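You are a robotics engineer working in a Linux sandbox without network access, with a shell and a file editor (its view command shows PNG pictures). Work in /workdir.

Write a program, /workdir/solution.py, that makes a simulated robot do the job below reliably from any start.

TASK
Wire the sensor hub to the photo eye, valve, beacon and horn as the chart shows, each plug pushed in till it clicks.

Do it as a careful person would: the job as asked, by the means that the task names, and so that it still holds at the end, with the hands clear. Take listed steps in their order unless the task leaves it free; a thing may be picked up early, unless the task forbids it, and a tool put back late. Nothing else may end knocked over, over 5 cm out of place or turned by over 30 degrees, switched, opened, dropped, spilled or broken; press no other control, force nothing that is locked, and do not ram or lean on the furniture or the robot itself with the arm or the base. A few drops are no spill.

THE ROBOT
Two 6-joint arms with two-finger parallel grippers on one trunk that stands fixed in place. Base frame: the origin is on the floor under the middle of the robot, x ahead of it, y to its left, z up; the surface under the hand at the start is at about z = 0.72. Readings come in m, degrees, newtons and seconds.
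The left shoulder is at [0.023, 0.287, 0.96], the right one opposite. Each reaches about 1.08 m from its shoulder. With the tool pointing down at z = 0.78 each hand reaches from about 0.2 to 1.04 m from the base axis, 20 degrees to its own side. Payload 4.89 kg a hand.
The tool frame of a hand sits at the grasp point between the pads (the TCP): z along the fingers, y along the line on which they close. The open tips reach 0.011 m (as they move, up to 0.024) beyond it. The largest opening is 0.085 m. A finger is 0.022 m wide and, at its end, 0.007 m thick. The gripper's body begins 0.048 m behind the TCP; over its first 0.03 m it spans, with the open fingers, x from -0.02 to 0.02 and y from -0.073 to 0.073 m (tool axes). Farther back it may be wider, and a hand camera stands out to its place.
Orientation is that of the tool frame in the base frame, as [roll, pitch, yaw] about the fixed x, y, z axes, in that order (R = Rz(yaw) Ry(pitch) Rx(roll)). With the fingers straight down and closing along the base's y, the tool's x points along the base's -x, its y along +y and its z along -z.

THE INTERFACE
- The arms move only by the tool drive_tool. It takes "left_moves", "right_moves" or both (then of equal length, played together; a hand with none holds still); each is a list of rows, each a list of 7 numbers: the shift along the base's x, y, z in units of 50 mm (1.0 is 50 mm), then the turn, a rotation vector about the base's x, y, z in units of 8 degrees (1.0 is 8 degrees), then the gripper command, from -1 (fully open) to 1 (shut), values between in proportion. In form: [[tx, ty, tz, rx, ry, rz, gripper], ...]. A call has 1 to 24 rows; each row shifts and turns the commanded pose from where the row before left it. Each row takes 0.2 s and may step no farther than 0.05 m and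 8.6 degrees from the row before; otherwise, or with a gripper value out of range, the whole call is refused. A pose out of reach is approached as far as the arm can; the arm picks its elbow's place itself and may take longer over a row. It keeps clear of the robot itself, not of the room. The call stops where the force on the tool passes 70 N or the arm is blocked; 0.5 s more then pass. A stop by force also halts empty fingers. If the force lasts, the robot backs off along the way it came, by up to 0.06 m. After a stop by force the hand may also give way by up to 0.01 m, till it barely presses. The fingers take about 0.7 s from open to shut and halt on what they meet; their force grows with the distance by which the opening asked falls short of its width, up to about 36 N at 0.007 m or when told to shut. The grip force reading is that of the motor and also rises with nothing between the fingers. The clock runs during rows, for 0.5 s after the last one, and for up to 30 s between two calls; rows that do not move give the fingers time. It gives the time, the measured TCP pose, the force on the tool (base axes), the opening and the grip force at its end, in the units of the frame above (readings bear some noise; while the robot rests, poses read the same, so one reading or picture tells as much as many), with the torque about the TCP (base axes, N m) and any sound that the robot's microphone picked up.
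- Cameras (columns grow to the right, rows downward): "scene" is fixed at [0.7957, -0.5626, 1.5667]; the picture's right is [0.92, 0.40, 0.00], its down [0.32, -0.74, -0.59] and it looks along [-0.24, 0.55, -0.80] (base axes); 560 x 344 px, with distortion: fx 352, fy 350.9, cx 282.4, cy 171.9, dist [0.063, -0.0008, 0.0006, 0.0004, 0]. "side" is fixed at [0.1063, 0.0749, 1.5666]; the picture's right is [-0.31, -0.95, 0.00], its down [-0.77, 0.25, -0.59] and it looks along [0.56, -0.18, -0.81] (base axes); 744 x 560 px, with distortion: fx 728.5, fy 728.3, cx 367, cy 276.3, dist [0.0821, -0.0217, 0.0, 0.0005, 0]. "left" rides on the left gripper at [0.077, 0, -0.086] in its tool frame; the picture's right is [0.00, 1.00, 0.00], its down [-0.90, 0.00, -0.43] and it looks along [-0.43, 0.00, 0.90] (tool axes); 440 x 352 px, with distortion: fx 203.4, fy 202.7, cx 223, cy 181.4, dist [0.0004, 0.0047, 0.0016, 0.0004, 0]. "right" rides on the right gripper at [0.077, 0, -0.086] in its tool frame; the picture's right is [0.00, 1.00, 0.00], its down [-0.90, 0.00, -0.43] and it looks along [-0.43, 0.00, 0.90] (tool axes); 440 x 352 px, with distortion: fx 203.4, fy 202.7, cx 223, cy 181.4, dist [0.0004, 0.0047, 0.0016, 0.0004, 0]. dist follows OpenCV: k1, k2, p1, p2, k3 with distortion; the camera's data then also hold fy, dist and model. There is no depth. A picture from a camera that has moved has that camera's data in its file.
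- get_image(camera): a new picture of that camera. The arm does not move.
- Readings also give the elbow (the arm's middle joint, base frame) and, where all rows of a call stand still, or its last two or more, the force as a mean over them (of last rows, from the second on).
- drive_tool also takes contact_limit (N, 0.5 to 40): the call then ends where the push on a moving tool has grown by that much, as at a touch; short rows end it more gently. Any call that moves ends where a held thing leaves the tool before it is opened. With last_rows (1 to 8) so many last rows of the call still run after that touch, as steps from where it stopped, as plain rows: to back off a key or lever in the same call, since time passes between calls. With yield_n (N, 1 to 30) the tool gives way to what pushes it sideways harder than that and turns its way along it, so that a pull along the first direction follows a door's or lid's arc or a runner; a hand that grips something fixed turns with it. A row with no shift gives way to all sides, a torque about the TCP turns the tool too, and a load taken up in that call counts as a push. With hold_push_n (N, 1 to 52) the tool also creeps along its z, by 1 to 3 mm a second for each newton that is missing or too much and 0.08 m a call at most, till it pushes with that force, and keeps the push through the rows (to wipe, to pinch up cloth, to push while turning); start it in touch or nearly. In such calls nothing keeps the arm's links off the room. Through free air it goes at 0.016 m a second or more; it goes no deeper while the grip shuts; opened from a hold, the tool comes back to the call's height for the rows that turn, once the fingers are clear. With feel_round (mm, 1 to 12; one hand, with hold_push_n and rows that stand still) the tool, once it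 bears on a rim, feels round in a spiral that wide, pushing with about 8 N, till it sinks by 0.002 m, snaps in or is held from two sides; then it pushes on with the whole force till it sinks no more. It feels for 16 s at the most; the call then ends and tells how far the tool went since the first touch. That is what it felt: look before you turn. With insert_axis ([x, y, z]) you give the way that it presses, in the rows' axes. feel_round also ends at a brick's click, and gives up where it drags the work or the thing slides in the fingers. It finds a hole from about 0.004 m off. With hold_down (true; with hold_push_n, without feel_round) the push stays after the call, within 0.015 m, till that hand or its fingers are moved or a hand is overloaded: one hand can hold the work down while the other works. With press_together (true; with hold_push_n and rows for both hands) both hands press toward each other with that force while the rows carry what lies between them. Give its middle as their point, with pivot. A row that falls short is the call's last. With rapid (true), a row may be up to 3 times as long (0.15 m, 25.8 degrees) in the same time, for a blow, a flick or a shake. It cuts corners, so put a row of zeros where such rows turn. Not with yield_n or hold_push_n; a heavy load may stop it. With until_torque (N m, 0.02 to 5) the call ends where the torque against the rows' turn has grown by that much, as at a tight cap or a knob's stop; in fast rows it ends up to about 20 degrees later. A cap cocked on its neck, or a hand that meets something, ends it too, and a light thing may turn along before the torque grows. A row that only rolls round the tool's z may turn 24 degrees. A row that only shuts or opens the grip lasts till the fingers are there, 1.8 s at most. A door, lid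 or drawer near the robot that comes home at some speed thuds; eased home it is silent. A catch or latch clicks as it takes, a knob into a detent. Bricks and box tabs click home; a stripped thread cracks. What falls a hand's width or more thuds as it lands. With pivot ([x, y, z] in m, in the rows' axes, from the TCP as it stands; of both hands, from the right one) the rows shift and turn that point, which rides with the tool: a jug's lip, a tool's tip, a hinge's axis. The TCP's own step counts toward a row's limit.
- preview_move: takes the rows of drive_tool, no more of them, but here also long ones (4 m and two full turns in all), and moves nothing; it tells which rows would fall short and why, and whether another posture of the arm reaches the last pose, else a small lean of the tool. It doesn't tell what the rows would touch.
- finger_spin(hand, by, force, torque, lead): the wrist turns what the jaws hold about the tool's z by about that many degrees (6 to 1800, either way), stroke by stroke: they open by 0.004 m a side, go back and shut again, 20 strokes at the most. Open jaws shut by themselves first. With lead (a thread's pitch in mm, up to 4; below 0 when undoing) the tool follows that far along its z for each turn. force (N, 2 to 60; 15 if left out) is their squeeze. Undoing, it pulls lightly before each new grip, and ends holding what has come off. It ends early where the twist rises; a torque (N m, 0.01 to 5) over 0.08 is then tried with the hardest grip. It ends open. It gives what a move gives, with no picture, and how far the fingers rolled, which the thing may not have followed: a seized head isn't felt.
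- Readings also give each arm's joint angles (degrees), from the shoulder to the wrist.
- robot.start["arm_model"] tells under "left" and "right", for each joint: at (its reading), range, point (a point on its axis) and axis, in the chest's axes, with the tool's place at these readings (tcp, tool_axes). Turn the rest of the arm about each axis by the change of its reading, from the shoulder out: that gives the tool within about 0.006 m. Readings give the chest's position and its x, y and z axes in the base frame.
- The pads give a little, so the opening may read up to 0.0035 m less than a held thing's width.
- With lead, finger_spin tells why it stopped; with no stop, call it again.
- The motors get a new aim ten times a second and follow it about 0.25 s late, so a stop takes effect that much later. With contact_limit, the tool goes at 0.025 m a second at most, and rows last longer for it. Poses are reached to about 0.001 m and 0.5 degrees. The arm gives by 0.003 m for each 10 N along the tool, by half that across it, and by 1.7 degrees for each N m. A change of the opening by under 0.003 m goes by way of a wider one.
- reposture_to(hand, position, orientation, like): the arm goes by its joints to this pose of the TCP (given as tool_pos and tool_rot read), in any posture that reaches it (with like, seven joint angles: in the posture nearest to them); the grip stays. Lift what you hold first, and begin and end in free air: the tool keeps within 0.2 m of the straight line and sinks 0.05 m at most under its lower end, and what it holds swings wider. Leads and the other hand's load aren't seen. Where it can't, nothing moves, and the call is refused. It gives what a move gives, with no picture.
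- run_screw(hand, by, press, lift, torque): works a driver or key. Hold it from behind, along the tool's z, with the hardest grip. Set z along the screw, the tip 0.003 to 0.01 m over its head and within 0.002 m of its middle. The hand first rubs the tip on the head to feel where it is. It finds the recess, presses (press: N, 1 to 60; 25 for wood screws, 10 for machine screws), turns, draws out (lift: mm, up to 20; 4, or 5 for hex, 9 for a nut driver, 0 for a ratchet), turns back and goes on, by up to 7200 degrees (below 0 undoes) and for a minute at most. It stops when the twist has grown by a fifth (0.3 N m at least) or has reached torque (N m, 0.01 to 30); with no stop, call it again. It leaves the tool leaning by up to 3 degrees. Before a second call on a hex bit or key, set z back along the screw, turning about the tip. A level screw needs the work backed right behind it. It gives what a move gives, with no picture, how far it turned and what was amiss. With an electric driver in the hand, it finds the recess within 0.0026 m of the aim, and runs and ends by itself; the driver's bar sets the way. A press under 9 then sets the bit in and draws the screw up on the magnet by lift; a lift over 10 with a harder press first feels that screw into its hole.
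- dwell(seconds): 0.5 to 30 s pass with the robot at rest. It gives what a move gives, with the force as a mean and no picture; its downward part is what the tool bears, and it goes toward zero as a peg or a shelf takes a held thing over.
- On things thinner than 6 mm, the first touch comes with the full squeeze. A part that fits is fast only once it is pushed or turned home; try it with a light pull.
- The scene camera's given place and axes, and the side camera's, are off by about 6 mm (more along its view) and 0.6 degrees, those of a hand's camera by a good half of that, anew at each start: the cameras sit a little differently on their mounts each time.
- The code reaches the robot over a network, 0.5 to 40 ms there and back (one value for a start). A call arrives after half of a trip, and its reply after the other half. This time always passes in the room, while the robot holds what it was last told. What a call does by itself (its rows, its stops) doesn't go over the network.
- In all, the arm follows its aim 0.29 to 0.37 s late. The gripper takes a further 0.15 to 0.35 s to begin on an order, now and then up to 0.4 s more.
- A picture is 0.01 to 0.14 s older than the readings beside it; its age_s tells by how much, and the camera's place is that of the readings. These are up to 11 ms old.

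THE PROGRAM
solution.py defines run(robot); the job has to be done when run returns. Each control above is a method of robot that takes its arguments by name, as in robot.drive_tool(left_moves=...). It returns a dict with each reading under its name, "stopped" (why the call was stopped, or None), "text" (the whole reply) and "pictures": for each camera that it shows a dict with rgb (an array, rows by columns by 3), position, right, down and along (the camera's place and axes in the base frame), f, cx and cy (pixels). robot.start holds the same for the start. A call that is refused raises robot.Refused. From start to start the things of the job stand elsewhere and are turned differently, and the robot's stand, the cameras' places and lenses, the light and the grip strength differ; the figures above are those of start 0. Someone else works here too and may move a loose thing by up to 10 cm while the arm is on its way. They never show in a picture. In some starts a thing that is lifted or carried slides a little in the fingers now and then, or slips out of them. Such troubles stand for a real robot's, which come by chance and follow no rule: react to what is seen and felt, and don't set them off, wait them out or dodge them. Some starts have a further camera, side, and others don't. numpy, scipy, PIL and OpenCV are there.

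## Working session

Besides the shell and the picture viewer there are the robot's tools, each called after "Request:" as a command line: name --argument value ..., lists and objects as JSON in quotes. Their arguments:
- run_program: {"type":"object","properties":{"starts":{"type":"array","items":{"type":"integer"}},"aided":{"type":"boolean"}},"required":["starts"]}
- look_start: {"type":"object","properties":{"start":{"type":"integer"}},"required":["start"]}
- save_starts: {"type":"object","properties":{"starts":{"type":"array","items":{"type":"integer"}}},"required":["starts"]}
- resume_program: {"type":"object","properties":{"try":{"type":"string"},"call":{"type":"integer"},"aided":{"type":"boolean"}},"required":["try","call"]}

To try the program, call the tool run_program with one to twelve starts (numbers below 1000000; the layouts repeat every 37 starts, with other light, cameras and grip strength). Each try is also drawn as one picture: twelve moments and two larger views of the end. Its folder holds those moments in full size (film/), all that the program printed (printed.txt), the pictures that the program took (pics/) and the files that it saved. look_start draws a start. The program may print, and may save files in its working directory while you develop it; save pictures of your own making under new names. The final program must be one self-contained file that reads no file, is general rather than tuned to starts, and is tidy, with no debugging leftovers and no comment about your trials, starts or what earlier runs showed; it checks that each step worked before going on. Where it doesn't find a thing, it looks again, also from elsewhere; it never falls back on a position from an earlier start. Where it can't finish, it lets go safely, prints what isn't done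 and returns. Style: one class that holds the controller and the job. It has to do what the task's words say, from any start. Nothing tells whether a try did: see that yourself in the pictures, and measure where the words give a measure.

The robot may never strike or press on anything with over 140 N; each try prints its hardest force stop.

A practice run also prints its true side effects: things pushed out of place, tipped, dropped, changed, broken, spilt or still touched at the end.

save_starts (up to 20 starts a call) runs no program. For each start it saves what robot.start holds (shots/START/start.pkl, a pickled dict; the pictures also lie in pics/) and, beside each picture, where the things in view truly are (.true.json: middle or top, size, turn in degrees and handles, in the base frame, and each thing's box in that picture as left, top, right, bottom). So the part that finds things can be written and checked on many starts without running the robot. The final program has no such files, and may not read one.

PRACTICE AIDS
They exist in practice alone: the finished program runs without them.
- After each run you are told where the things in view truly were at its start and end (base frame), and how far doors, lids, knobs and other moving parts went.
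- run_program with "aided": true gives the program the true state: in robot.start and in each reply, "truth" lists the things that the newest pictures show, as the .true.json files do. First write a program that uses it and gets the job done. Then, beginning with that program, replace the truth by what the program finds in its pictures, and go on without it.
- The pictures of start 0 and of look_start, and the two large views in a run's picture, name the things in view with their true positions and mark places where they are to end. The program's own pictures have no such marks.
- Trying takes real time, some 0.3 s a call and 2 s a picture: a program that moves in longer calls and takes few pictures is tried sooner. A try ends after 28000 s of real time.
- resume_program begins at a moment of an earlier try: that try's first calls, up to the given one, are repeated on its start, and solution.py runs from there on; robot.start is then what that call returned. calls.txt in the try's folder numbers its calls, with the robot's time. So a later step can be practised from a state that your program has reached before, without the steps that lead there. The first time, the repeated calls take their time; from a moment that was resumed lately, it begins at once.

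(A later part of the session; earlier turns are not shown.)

Request:
run_program --starts '[3034,3037,3040,3043,3046,3049,3052,3055,3058,3061,3064,3067]'

```text
start 3034: the program ran to its end; ended at 643 s after 299 calls; force stops 0; side effects: none; picture: runs/028_start3034/film.png
truly, at the start (base frame, m): lead with red plugs middle [0.688, -0.087, 0.724]; red plug middle [0.503, 0.033, 0.727], turned -133.0 degrees; red plug middle [0.877, -0.202, 0.727], turned -130.0 degrees; lead with green plugs middle [0.662, -0.129, 0.725]; green plug middle [0.812, -0.264, 0.727], turned -149.0 degrees; green plug middle [0.49, -0.167, 0.727], turned -49.0 degrees; lead with white plugs middle [0.637, 0.034, 0.724]; white plug middle [0.483, 0.194, 0.727], turned 53.0 degrees; white plug middle [0.753, -0.157, 0.728], turned 13.0 degrees; lead with blue plugs middle [0.567, -0.125, 0.723]; blue plug middle [0.702, -0.304, 0.727], turned 55.0 degrees; blue plug middle [0.429, 0.053, 0.727], turned 25.0 degrees; wiring chart middle [0.819, 0.184, 0.853], turned -44.0 degrees; clamp plate middle [0.877, -0.453, 0.726], turned -45.0 degrees
truly, at the end (base frame, m): lead with red plugs middle [0.66, -0.11, 0.732]; red plug middle [0.661, 0.043, 0.75], turned 143.0 degrees; red plug middle [0.819, -0.115, 0.75], turned -47.0 degrees; lead with green plugs middle [0.54, 0.012, 0.736]; green plug middle [0.691, 0.013, 0.75], turned -45.0 degrees; green plug middle [0.529, 0.175, 0.749], turned 137.0 degrees; lead with white plugs middle [0.718, -0.126, 0.742]; white plug middle [0.72, -0.016, 0.75], turned -49.0 degrees; white plug middle [0.882, -0.178, 0.749], turned -55.0 degrees; lead with blue plugs middle [0.595, -0.045, 0.739]; blue plug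 middle [0.75, -0.046, 0.75], turned -46.0 degrees; blue plug middle [0.592, 0.111, 0.75], turned -62.0 degrees
All eight plugs clicked home.

start 3037: the program ran to its end; ended at 564 s after 271 calls; force stops 0; side effects: none; picture: runs/028_start3037/film.png
truly, at the start (base frame, m): lead with red plugs middle [0.734, 0.081, 0.723]; red plug middle [0.511, 0.103, 0.727], turned -84.0 degrees; red plug middle [0.958, 0.058, 0.727], turned -100.0 degrees; lead with green plugs middle [0.664, -0.057, 0.723]; green plug middle [0.889, -0.061, 0.727], turned 99.0 degrees; green plug middle [0.439, -0.054, 0.727], turned -80.0 degrees; lead with white plugs middle [0.623, 0.142, 0.723]; white plug middle [0.399, 0.136, 0.727], turned 87.0 degrees; white plug middle [0.848, 0.147, 0.727], turned -139.0 degrees; lead with blue plugs middle [0.569, -0.007, 0.723]; blue plug middle [0.793, 0.008, 0.727], turned 95.0 degrees; blue plug middle [0.344, -0.024, 0.727], turned 93.0 degrees; wiring chart middle [0.585, 0.417, 0.853], turned 13.0 degrees
truly, at the end (base frame, m): lead with red plugs middle [0.696, 0.039, 0.734]; red plug middle [0.587, 0.147, 0.749], turned -74.0 degrees; red plug middle [0.81, 0.148, 0.75], turned -2.0 degrees; lead with green plugs middle [0.518, 0.04, 0.735]; green plug middle [0.629, 0.148, 0.75], turned 0.0 degrees; green plug middle [0.4, 0.148, 0.75], turned -159.0 degrees; lead with white plugs middle [0.784, 0.041, 0.735]; white plug middle [0.671, 0.148, 0.75], turned 0.0 degrees; white plug middle [0.9, 0.147, 0.75], turned 180.0 degrees; lead with blue plugs middle [0.604, 0.04, 0.735]; blue plug middle [0.713, 0.148, 0.75], turned 1.0 degrees; blue plug middle [0.49, 0.148, 0.75], turned -175.0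 degrees
All eight plugs clicked home.

start 3040: the program ran to its end; ended at 414 s after 199 calls; force stops 0; side effects: none; picture: runs/028_start3040/film.png
truly, at the start (base frame, m): lead with red plugs middle [0.722, 0.075, 0.723]; red plug middle [0.563, 0.234, 0.727], turned -125.0 degrees; red plug middle [0.88, -0.084, 0.727], turned -139.0 degrees; lead with green plugs middle [0.703, -0.075, 0.724]; green plug middle [0.883, -0.208, 0.727], turned 51.0 degrees; green plug middle [0.518, 0.054, 0.728], turned 69.0 degrees; lead with white plugs middle [0.719, 0.036, 0.723]; white plug middle [0.561, 0.195, 0.727], turned 40.0 degrees; white plug middle [0.878, -0.124, 0.727], turned -173.0 degrees; lead with blue plugs middle [0.638, -0.062, 0.723]; blue plug middle [0.783, -0.233, 0.727], turned 60.0 degrees; blue plug middle [0.491, 0.108, 0.727], turned 6.0 degrees
truly, at the end (base frame, m): lead with red plugs middle [0.729, -0.037, 0.734]; red plug middle [0.732, 0.114, 0.75], turned 137.0 degrees; red plug middle [0.889, -0.044, 0.75], turned -43.0 degrees; lead with green plugs middle [0.607, 0.086, 0.736]; green plug middle [0.761, 0.084, 0.75], turned -44.0 degrees; green plug middle [0.599, 0.246, 0.75], turned 133.0 degrees; lead with white plugs middle [0.794, -0.1, 0.736]; white plug middle [0.791, 0.054, 0.75], turned -46.0 degrees; white plug middle [0.953, -0.108, 0.75], turned 135.0 degrees; lead with blue plugs middle [0.666, 0.026, 0.739]; blue plug middle [0.821, 0.025, 0.75], turned -44.0 degrees; blue plug middle [0.663, 0.182, 0.75], turned -26.0 degrees
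All eight plugs clicked home.

start 3043: the program ran to its end; ended at 544 s after 262 calls; force stops 0; side effects: none; picture: runs/028_start3043/film.png
truly, at the start (base frame, m): lead with red plugs middle [0.698, 0.117, 0.723]; red plug middle [0.476, 0.147, 0.727], turned -81.0 degrees; red plug middle [0.921, 0.086, 0.727], turned -103.0 degrees; lead with green plugs middle [0.673, -0.056, 0.723]; green plug middle [0.898, -0.055, 0.727], turned 101.0 degrees; green plug middle [0.448, -0.058, 0.727], turned -78.0 degrees; lead with white plugs middle [0.601, 0.099, 0.723]; white plug middle [0.379, 0.121, 0.727], turned 91.0 degrees; white plug middle [0.821, 0.058, 0.727], turned -99.0 degrees; lead with blue plugs middle [0.566, 0.053, 0.725]; blue plug middle [0.778, 0.124, 0.727], turned 112.0 degrees; blue plug middle [0.344, 0.029, 0.727], turned 88.0 degrees; wiring chart middle [0.559, 0.406, 0.853], turned -5.0 degrees
truly, at the end (base frame, m): lead with red plugs middle [0.696, 0.038, 0.74]; red plug middle [0.587, 0.148, 0.75], turned -180.0 degrees; red plug middle [0.81, 0.148, 0.75], turned 0.0 degrees; lead with green plugs middle [0.518, 0.04, 0.736]; green plug middle [0.629, 0.148, 0.75], turned 3.0 degrees; green plug middle [0.4, 0.148, 0.75], turned -11.0 degrees; lead with white plugs middle [0.782, 0.041, 0.734]; white plug middle [0.671, 0.147, 0.749], turned -3.0 degrees; white plug middle [0.9, 0.147, 0.75], turned 178.0 degrees; lead with blue plugs middle [0.605, 0.04, 0.737]; blue plug middle [0.713, 0.148, 0.75], turned 180.0 degrees; blue plug middle [0.49, 0.148, 0.75], turned 0.0 degrees; wiring chart middle [0.559, 0.406, 0.853], turned -5.0 degrees
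All eight plugs clicked home.

start 3046: the program ran to its end; ended at 588 s after 282 calls; force stops 0; side effects: none; picture: runs/028_start3046/film.png
truly, at the start (base frame, m): lead with red plugs middle [0.717, -0.053, 0.723]; red plug middle [0.569, 0.116, 0.727], turned -121.0 degrees; red plug middle [0.865, -0.222, 0.727], turned -144.0 degrees; lead with green plugs middle [0.596, -0.059, 0.723]; green plug middle [0.768, -0.203, 0.727], turned 61.0 degrees; green plug middle [0.423, 0.085, 0.727], turned -120.0 degrees; lead with white plugs middle [0.717, 0.065, 0.723]; white plug middle [0.527, 0.186, 0.727], turned 34.0 degrees; white plug middle [0.907, -0.054, 0.727], turned -127.0 degrees; lead with blue plugs middle [0.66, 0.149, 0.726]; blue plug middle [0.692, -0.062, 0.727], turned 172.0 degrees; blue plug middle [0.527, 0.318, 0.727], turned -128.0 degrees; wiring chart middle [0.902, 0.26, 0.853], turned -54.0 degrees
truly, at the end (base frame, m): lead with red plugs middle [0.696, -0.005, 0.737]; red plug middle [0.696, 0.149, 0.75], turned -51.0 degrees; red plug middle [0.854, -0.009, 0.75], turned -46.0 degrees; lead with green plugs middle [0.571, 0.121, 0.738]; green plug middle [0.726, 0.119, 0.75], turned -73.0 degrees; green plug middle [0.564, 0.281, 0.75], turned -53.0 degrees; lead with white plugs middle [0.761, -0.069, 0.736]; white plug middle [0.756, 0.09, 0.75], turned 132.0 degrees; white plug middle [0.918, -0.072, 0.75], turned -44.0 degrees; lead with blue plugs middle [0.629, 0.062, 0.736]; blue plug middle [0.785, 0.06, 0.75], turned -45.0 degrees; blue plug middle [0.628, 0.218, 0.75], turned 135.0 degrees; wiring chart middle [0.902, 0.26, 0.853], turned -54.0 degrees
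All eight plugs clicked home.

start 3049: the program ran to its end; ended at 478 s after 239 calls; force stops 0; side effects: none; picture: runs/028_start3049/film.png
truly, at the start (base frame, m): lead with red plugs middle [0.737, -0.018, 0.723]; red plug middle [0.605, 0.164, 0.727], turned 30.0 degrees; red plug middle [0.864, -0.203, 0.727], turned -149.0 degrees; lead with green plugs middle [0.568, -0.101, 0.723]; green plug middle [0.71, -0.275, 0.727], turned 50.0 degrees; green plug middle [0.424, 0.073, 0.727], turned -130.0 degrees; lead with white plugs middle [0.697, -0.002, 0.725]; white plug middle [0.518, 0.134, 0.727], turned -127.0 degrees; white plug middle [0.871, -0.143, 0.727], turned -133.0 degrees; lead with blue plugs middle [0.673, 0.031, 0.725]; blue plug middle [0.793, -0.158, 0.727], turned 28.0 degrees; blue plug middle [0.53, 0.204, 0.727], turned 41.0 degrees; wiring chart middle [0.899, 0.205, 0.853], turned -56.0 degrees; clamp plate middle [0.877, -0.382, 0.726], turned -45.0 degrees; wing nut middle [0.979, -0.491, 0.733], turned -45.0 degrees; new nozzle middle [1.064, -0.435, 0.75], turned -45.0 degrees
truly, at the end (base frame, m): lead with red plugs middle [0.678, -0.045, 0.737]; red plug middle [0.661, 0.114, 0.75], turned -54.0 degrees; red plug middle [0.819, -0.044, 0.75], turned 136.0 degrees; lead with green plugs middle [0.539, 0.084, 0.736]; green plug middle [0.691, 0.084, 0.75], turned 144.0 degrees; green plug middle [0.529, 0.246, 0.75], turned 142.0 degrees; lead with white plugs middle [0.715, -0.079, 0.734]; white plug middle [0.72, 0.055, 0.75], turned 133.0 degrees; white plug middle [0.882, -0.108, 0.75], turned -45.0 degrees; lead with blue plugs middle [0.608, 0.019, 0.734]; blue plug middle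 [0.75, 0.024, 0.75], turned 147.0 degrees; blue plug middle [0.593, 0.182, 0.75], turned -48.0 degrees
All eight plugs clicked home.

start 3052: the program ran to its end; ended at 458 s after 225 calls; force stops 0; side effects: none; picture: runs/028_start3052/film.png
truly, at the start (base frame, m): lead with red plugs middle [0.767, -0.039, 0.725]; red plug middle [0.628, 0.137, 0.727], turned -146.0 degrees; red plug middle [0.912, -0.211, 0.727], turned -140.0 degrees; lead with green plugs middle [0.589, -0.032, 0.723]; green plug middle [0.744, -0.194, 0.727], turned 54.0 degrees; green plug middle [0.433, 0.131, 0.727], turned -126.0 degrees; lead with white plugs middle [0.675, 0.043, 0.725]; white plug middle [0.519, 0.204, 0.727], turned 44.0 degrees; white plug middle [0.814, -0.132, 0.727], turned 33.0 degrees; lead with blue plugs middle [0.758, 0.047, 0.723]; blue plug middle [0.905, -0.123, 0.727], turned 42.0 degrees; blue plug middle [0.61, 0.216, 0.727], turned 40.0 degrees; wiring chart middle [0.904, 0.292, 0.853], turned -45.0 degrees
truly, at the end (base frame, m): lead with red plugs middle [0.731, -0.039, 0.733]; red plug middle [0.732, 0.114, 0.75], turned 136.0 degrees; red plug middle [0.889, -0.044, 0.75], turned -47.0 degrees; lead with green plugs middle [0.607, 0.086, 0.735]; green plug middle [0.761, 0.084, 0.75], turned -48.0 degrees; green plug middle [0.599, 0.246, 0.75], turned 140.0 degrees; lead with white plugs middle [0.794, -0.1, 0.735]; white plug middle [0.791, 0.054, 0.75], turned -46.0 degrees; white plug middle [0.952, -0.108, 0.75], turned 132.0 degrees; lead with blue plugs middle [0.669, 0.025, 0.739]; blue plug middle [0.821, 0.025, 0.75], turned 136.0 degrees; blue plug middle [0.663, 0.182, 0.75], turned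 145.0 degrees; wiring chart middle [0.904, 0.292, 0.853], turned -45.0 degrees
All eight plugs clicked home.

start 3055: the program ran to its end; ended at 563 s after 270 calls; force stops 0; side effects: none; picture: runs/028_start3055/film.png
truly, at the start (base frame, m): lead with red plugs middle [0.772, -0.014, 0.723]; red plug middle [0.579, 0.101, 0.727], turned -103.0 degrees; red plug middle [0.965, -0.13, 0.727], turned -126.0 degrees; lead with green plugs middle [0.733, -0.066, 0.725]; green plug middle [0.924, -0.186, 0.727], turned -125.0 degrees; green plug middle [0.531, 0.03, 0.727], turned -112.0 degrees; lead with white plugs middle [0.709, 0.13, 0.723]; white plug middle [0.551, 0.289, 0.727], turned 40.0 degrees; white plug middle [0.866, -0.031, 0.727], turned 174.0 degrees; lead with blue plugs middle [0.627, 0.007, 0.723]; blue plug middle [0.793, -0.141, 0.727], turned -127.0 degrees; blue plug middle [0.463, 0.159, 0.727], turned 47.0 degrees; wiring chart middle [1.009, 0.212, 0.853], turned -58.0 degrees
truly, at the end (base frame, m): lead with red plugs middle [0.73, -0.038, 0.733]; red plug middle [0.732, 0.114, 0.75], turned -57.0 degrees; red plug middle [0.889, -0.044, 0.75], turned 170.0 degrees; lead with green plugs middle [0.622, 0.079, 0.734]; green plug middle [0.762, 0.084, 0.75], turned -44.0 degrees; green plug middle [0.6, 0.245, 0.749], turned 140.0 degrees; lead with white plugs middle [0.784, -0.064, 0.739]; white plug middle [0.79, 0.055, 0.75], turned -50.0 degrees; white plug middle [0.951, -0.107, 0.75], turned 136.0 degrees; lead with blue plugs middle [0.667, 0.025, 0.737]; blue plug middle [0.821, 0.024, 0.749], turned -55.0 degrees; blue plug middle [0.663, 0.182, 0.75], turned -128.0 degrees
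All eight plugs clicked home.

start 3058: the program ran to its end; ended at 536 s after 264 calls; force stops 0; side effects: none; picture: runs/028_start3058/film.png
truly, at the start (base frame, m): lead with red plugs middle [0.73, -0.057, 0.726]; red plug middle [0.602, 0.129, 0.727], turned -144.0 degrees; red plug middle [0.852, -0.245, 0.727], turned -144.0 degrees; lead with green plugs middle [0.648, -0.169, 0.723]; green plug middle [0.784, -0.348, 0.727], turned 48.0 degrees; green plug middle [0.511, 0.009, 0.727], turned -132.0 degrees; lead with white plugs middle [0.764, -0.033, 0.725]; white plug middle [0.623, 0.13, 0.729], turned 43.0 degrees; white plug middle [0.946, -0.164, 0.727], turned 57.0 degrees; lead with blue plugs middle [0.669, 0.024, 0.726]; blue plug middle [0.836, -0.124, 0.727], turned -134.0 degrees; blue plug middle [0.479, 0.141, 0.727], turned -117.0 degrees
truly, at the end (base frame, m): lead with red plugs middle [0.725, -0.084, 0.735]; red plug middle [0.696, 0.079, 0.75], turned 135.0 degrees; red plug middle [0.854, -0.079, 0.75], turned -70.0 degrees; lead with green plugs middle [0.572, 0.051, 0.734]; green plug middle [0.726, 0.049, 0.75], turned 139.0 degrees; green plug middle [0.564, 0.211, 0.75], turned -54.0 degrees; lead with white plugs middle [0.764, -0.131, 0.735]; white plug middle [0.756, 0.019, 0.75], turned -50.0 degrees; white plug middle [0.918, -0.143, 0.75], turned 136.0 degrees; lead with blue plugs middle [0.648, -0.019, 0.733]; blue plug middle [0.785, -0.011, 0.75], turned -47.0 degrees; blue plug middle [0.628, 0.147, 0.75], turned 136.0 degrees
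All eight plugs clicked home.

start 3061: the program ran to its end; ended at 544 s after 263 calls; force stops 0; side effects: none; picture: runs/028_start3061/film.png
truly, at the start (base frame, m): lead with red plugs middle [0.767, 0.045, 0.723]; red plug middle [0.617, 0.212, 0.727], turned -120.0 degrees; red plug middle [0.918, -0.121, 0.727], turned -143.0 degrees; lead with green plugs middle [0.683, -0.124, 0.723]; green plug middle [0.836, -0.288, 0.727], turned 54.0 degrees; green plug middle [0.528, 0.04, 0.727], turned -126.0 degrees; lead with white plugs middle [0.751, -0.052, 0.723]; white plug middle [0.605, 0.118, 0.727], turned 17.0 degrees; white plug middle [0.882, -0.232, 0.727], turned -150.0 degrees; lead with blue plugs middle [0.672, 0.081, 0.725]; blue plug middle [0.768, -0.12, 0.727], turned -150.0 degrees; blue plug middle [0.544, 0.257, 0.727], turned -127.0 degrees; wiring chart middle [0.868, 0.305, 0.853], turned -39.0 degrees
truly, at the end (base frame, m): lead with red plugs middle [0.732, -0.039, 0.734]; red plug middle [0.732, 0.114, 0.75], turned -47.0 degrees; red plug middle [0.889, -0.044, 0.75], turned 131.0 degrees; lead with green plugs middle [0.606, 0.086, 0.738]; green plug middle [0.761, 0.084, 0.75], turned -55.0 degrees; green plug middle [0.599, 0.246, 0.75], turned -36.0 degrees; lead with white plugs middle [0.795, -0.1, 0.735]; white plug middle [0.791, 0.054, 0.75], turned -46.0 degrees; white plug middle [0.953, -0.107, 0.75], turned 135.0 degrees; lead with blue plugs middle [0.663, 0.027, 0.737]; blue plug middle [0.821, 0.025, 0.75], turned -45.0 degrees; blue plug middle [0.663, 0.182, 0.75], turned 135.0 degrees; wiring chart middle [0.868, 0.305, 0.853], turned -39.0 degrees
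All eight plugs clicked home.

start 3064: the program ran to its end; ended at 589 s after 276 calls; force stops 0; side effects: none; picture: runs/028_start3064/film.png
truly, at the start (base frame, m): lead with red plugs middle [0.789, 0.09, 0.723]; red plug middle [0.626, 0.245, 0.727], turned -117.0 degrees; red plug middle [0.951, -0.066, 0.727], turned -138.0 degrees; lead with green plugs middle [0.621, 0.01, 0.723]; green plug middle [0.758, -0.167, 0.727], turned 48.0 degrees; green plug middle [0.482, 0.187, 0.727], turned -131.0 degrees; lead with white plugs middle [0.754, 0.061, 0.723]; white plug middle [0.591, 0.215, 0.727], turned 36.0 degrees; white plug middle [0.914, -0.097, 0.727], turned -142.0 degrees; lead with blue plugs middle [0.687, 0.105, 0.725]; blue plug middle [0.806, -0.085, 0.727], turned -147.0 degrees; blue plug middle [0.558, 0.289, 0.727], turned -140.0 degrees; wiring chart middle [0.987, 0.269, 0.853], turned -36.0 degrees
truly, at the end (base frame, m): lead with red plugs middle [0.769, 0.02, 0.741]; red plug middle [0.767, 0.149, 0.75], turned -44.0 degrees; red plug middle [0.925, -0.009, 0.75], turned 136.0 degrees; lead with green plugs middle [0.643, 0.121, 0.734]; green plug middle [0.797, 0.119, 0.75], turned 136.0 degrees; green plug middle [0.635, 0.281, 0.75], turned -49.0 degrees; lead with white plugs middle [0.834, -0.027, 0.741]; white plug middle [0.826, 0.09, 0.75], turned -46.0 degrees; white plug middle [0.988, -0.072, 0.75], turned -45.0 degrees; lead with blue plugs middle [0.707, 0.063, 0.734]; blue plug middle [0.856, 0.06, 0.75], turned -46.0 degrees; blue plug middle [0.698, 0.217, 0.749], turned 143.0 degrees; wiring chart middle [0.987, 0.269, 0.853], turned -36.0 degrees
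All eight plugs clicked home.

start 3067: the program ran to its end; ended at 453 s after 221 calls; force stops 0; side effects: none; picture: runs/028_start3067/film.png
truly, at the start (base frame, m): lead with red plugs middle [0.779, -0.027, 0.723]; red plug middle [0.624, 0.136, 0.727], turned -125.0 degrees; red plug middle [0.934, -0.19, 0.727], turned -140.0 degrees; lead with green plugs middle [0.819, 0.011, 0.725]; green plug middle [0.972, -0.154, 0.727], turned -138.0 degrees; green plug middle [0.664, 0.173, 0.727], turned -135.0 degrees; lead with white plugs middle [0.711, 0.116, 0.723]; white plug middle [0.545, 0.267, 0.727], turned 40.0 degrees; white plug middle [0.875, -0.038, 0.727], turned 60.0 degrees; lead with blue plugs middle [0.695, -0.04, 0.723]; blue plug middle [0.847, -0.205, 0.727], turned 43.0 degrees; blue plug middle [0.541, 0.124, 0.727], turned 42.0 degrees
truly, at the end (base frame, m): lead with red plugs middle [0.767, -0.005, 0.734]; red plug middle [0.767, 0.149, 0.75], turned 145.0 degrees; red plug middle [0.925, -0.009, 0.75], turned 138.0 degrees; lead with green plugs middle [0.654, 0.117, 0.734]; green plug middle [0.797, 0.119, 0.75], turned 137.0 degrees; green plug middle [0.635, 0.281, 0.75], turned -46.0 degrees; lead with white plugs middle [0.821, -0.026, 0.739]; white plug middle [0.826, 0.09, 0.75], turned -53.0 degrees; white plug middle [0.988, -0.072, 0.75], turned -49.0 degrees; lead with blue plugs middle [0.702, 0.061, 0.737]; blue plug middle [0.856, 0.06, 0.75], turned 141.0 degrees; blue plug middle [0.698, 0.218, 0.75], turned -49.0 degrees; wiring chart middle [1.018, 0.281, 0.853], turned -28.0 degrees
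All eight plugs clicked home.
```

View /workdir/runs/028_start3034/film.png

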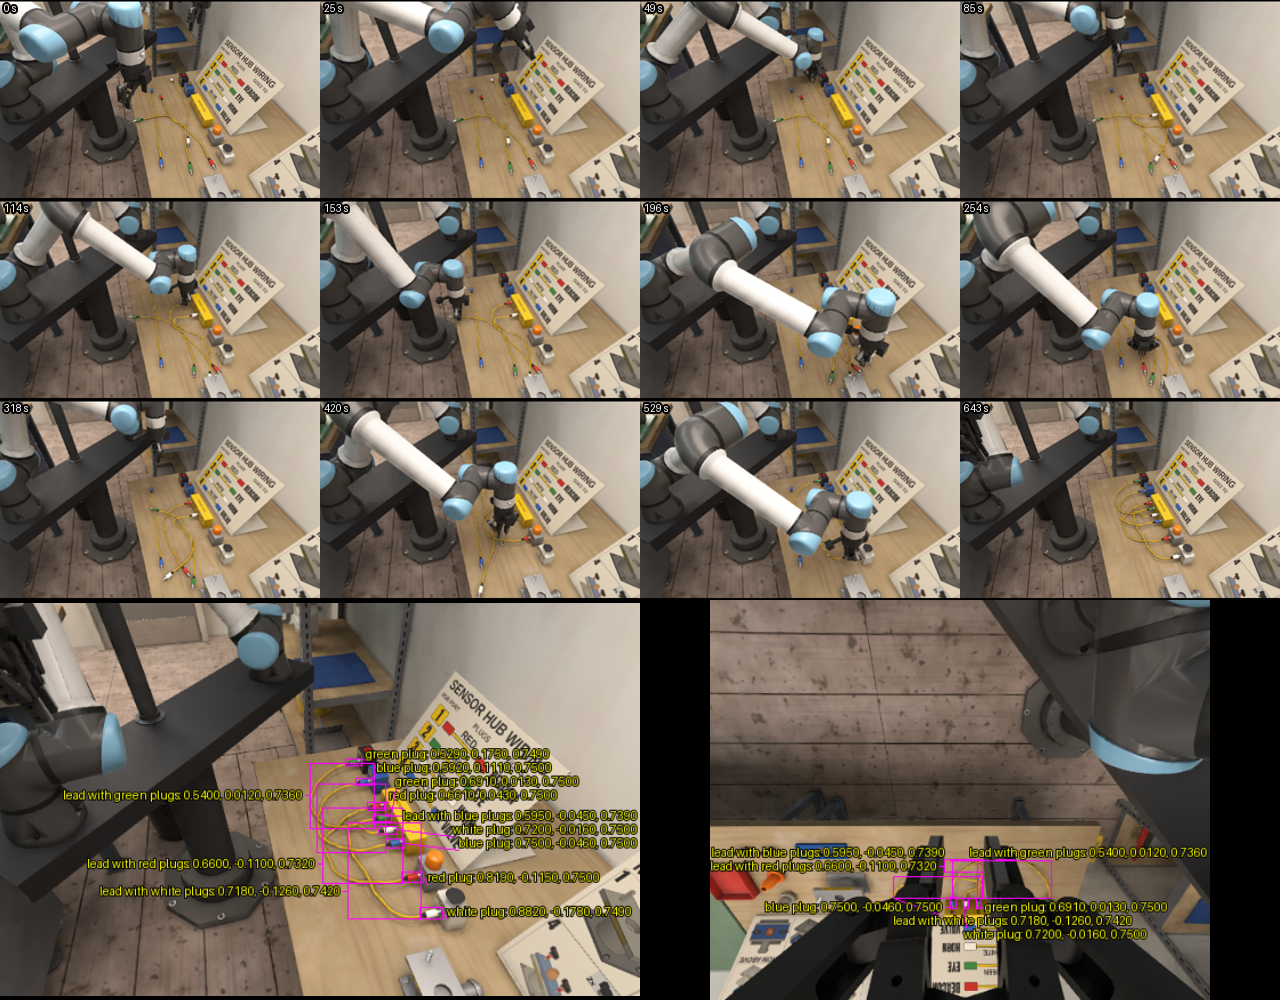

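```bash
cd /workdir && ls runs/028_start3034 && ls runs/028_start3034/film && ls runs/028_start3034/pics | head -30 && ls runs/028_start3034/pics | tail -8 && head -20 runs/028_start3034/calls.txt
```

```text
calls.txt
film
film.png
pics
printed.txt
solution.py
00_0s.png
01_25s.png
02_49s.png
03_85s.png
04_114s.png
05_153s.png
06_196s.png
07_254s.png
08_318s.png
09_420s.png
10_529s.png
11_643s.png
000_left.json
000_left.png
000_right.json
000_right.png
000_scene.json
000_scene.png
000_side.json
000_side.png
004_right.json
004_right.png
006_right.json
006_right.png
009_right.json
009_right.png
011_right.json
011_right.png
013_right.json
013_right.png
016_right.json
016_right.png
018_right.json
018_right.png
022_right.json
022_right.png
025_right.json
025_right.png
027_right.json
027_right.png
030_right.json
030_right.png
322_right.json
322_right.png
339_right.json
339_right.png
341_right.json
341_right.png
343_right.json
343_right.png
1 2.9 s drive_tool
2 5.7 s drive_tool
3 5.7 s get_image
4 7.8 s drive_tool
5 7.8 s get_image
6 10.8 s drive_tool
7 10.8 s get_image
8 13.1 s drive_tool
9 13.1 s get_image
10 15.5 s drive_tool
11 15.5 s get_image
12 18.5 s drive_tool
13 18.5 s get_image
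14 21.4 s drive_tool
15 21.5 s get_image
16 24.5 s drive_tool
17 27.2 s drive_tool
18 27.2 s get_image
19 29.9 s drive_tool
20 29.9 s get_image
```

```bash
cd /workdir && cat > endm.py <<'EOF'
import sys,glob,cv2,numpy as np
run=sys.argv[1]
tiles=[]
for d in sorted(glob.glob(f'runs/{run}_start*')):
    p=sorted(glob.glob(d+'/pics/*_right.png'))
    ims=[cv2.imread(x) for x in (p[7],p[-1],p[-2],p[-3])]
    ims=[cv2.resize(cv2.rotate(i,cv2.ROTATE_180),(240,192),interpolation=cv2.INTER_AREA) for i in ims]
    row=np.hstack(ims); cv2.putText(row,d.split('start')[1],(3,15),0,0.55,(0,255,255),2)
    tiles.append(row)
if len(tiles)%2: tiles.append(0*tiles[0])
cv2.imwrite(f'end_{run}.png',np.vstack([np.hstack(tiles[i:i+2]) for i in range(0,len(tiles),2)]))
EOF
python endm.py 028
```

```text
(no output)
```

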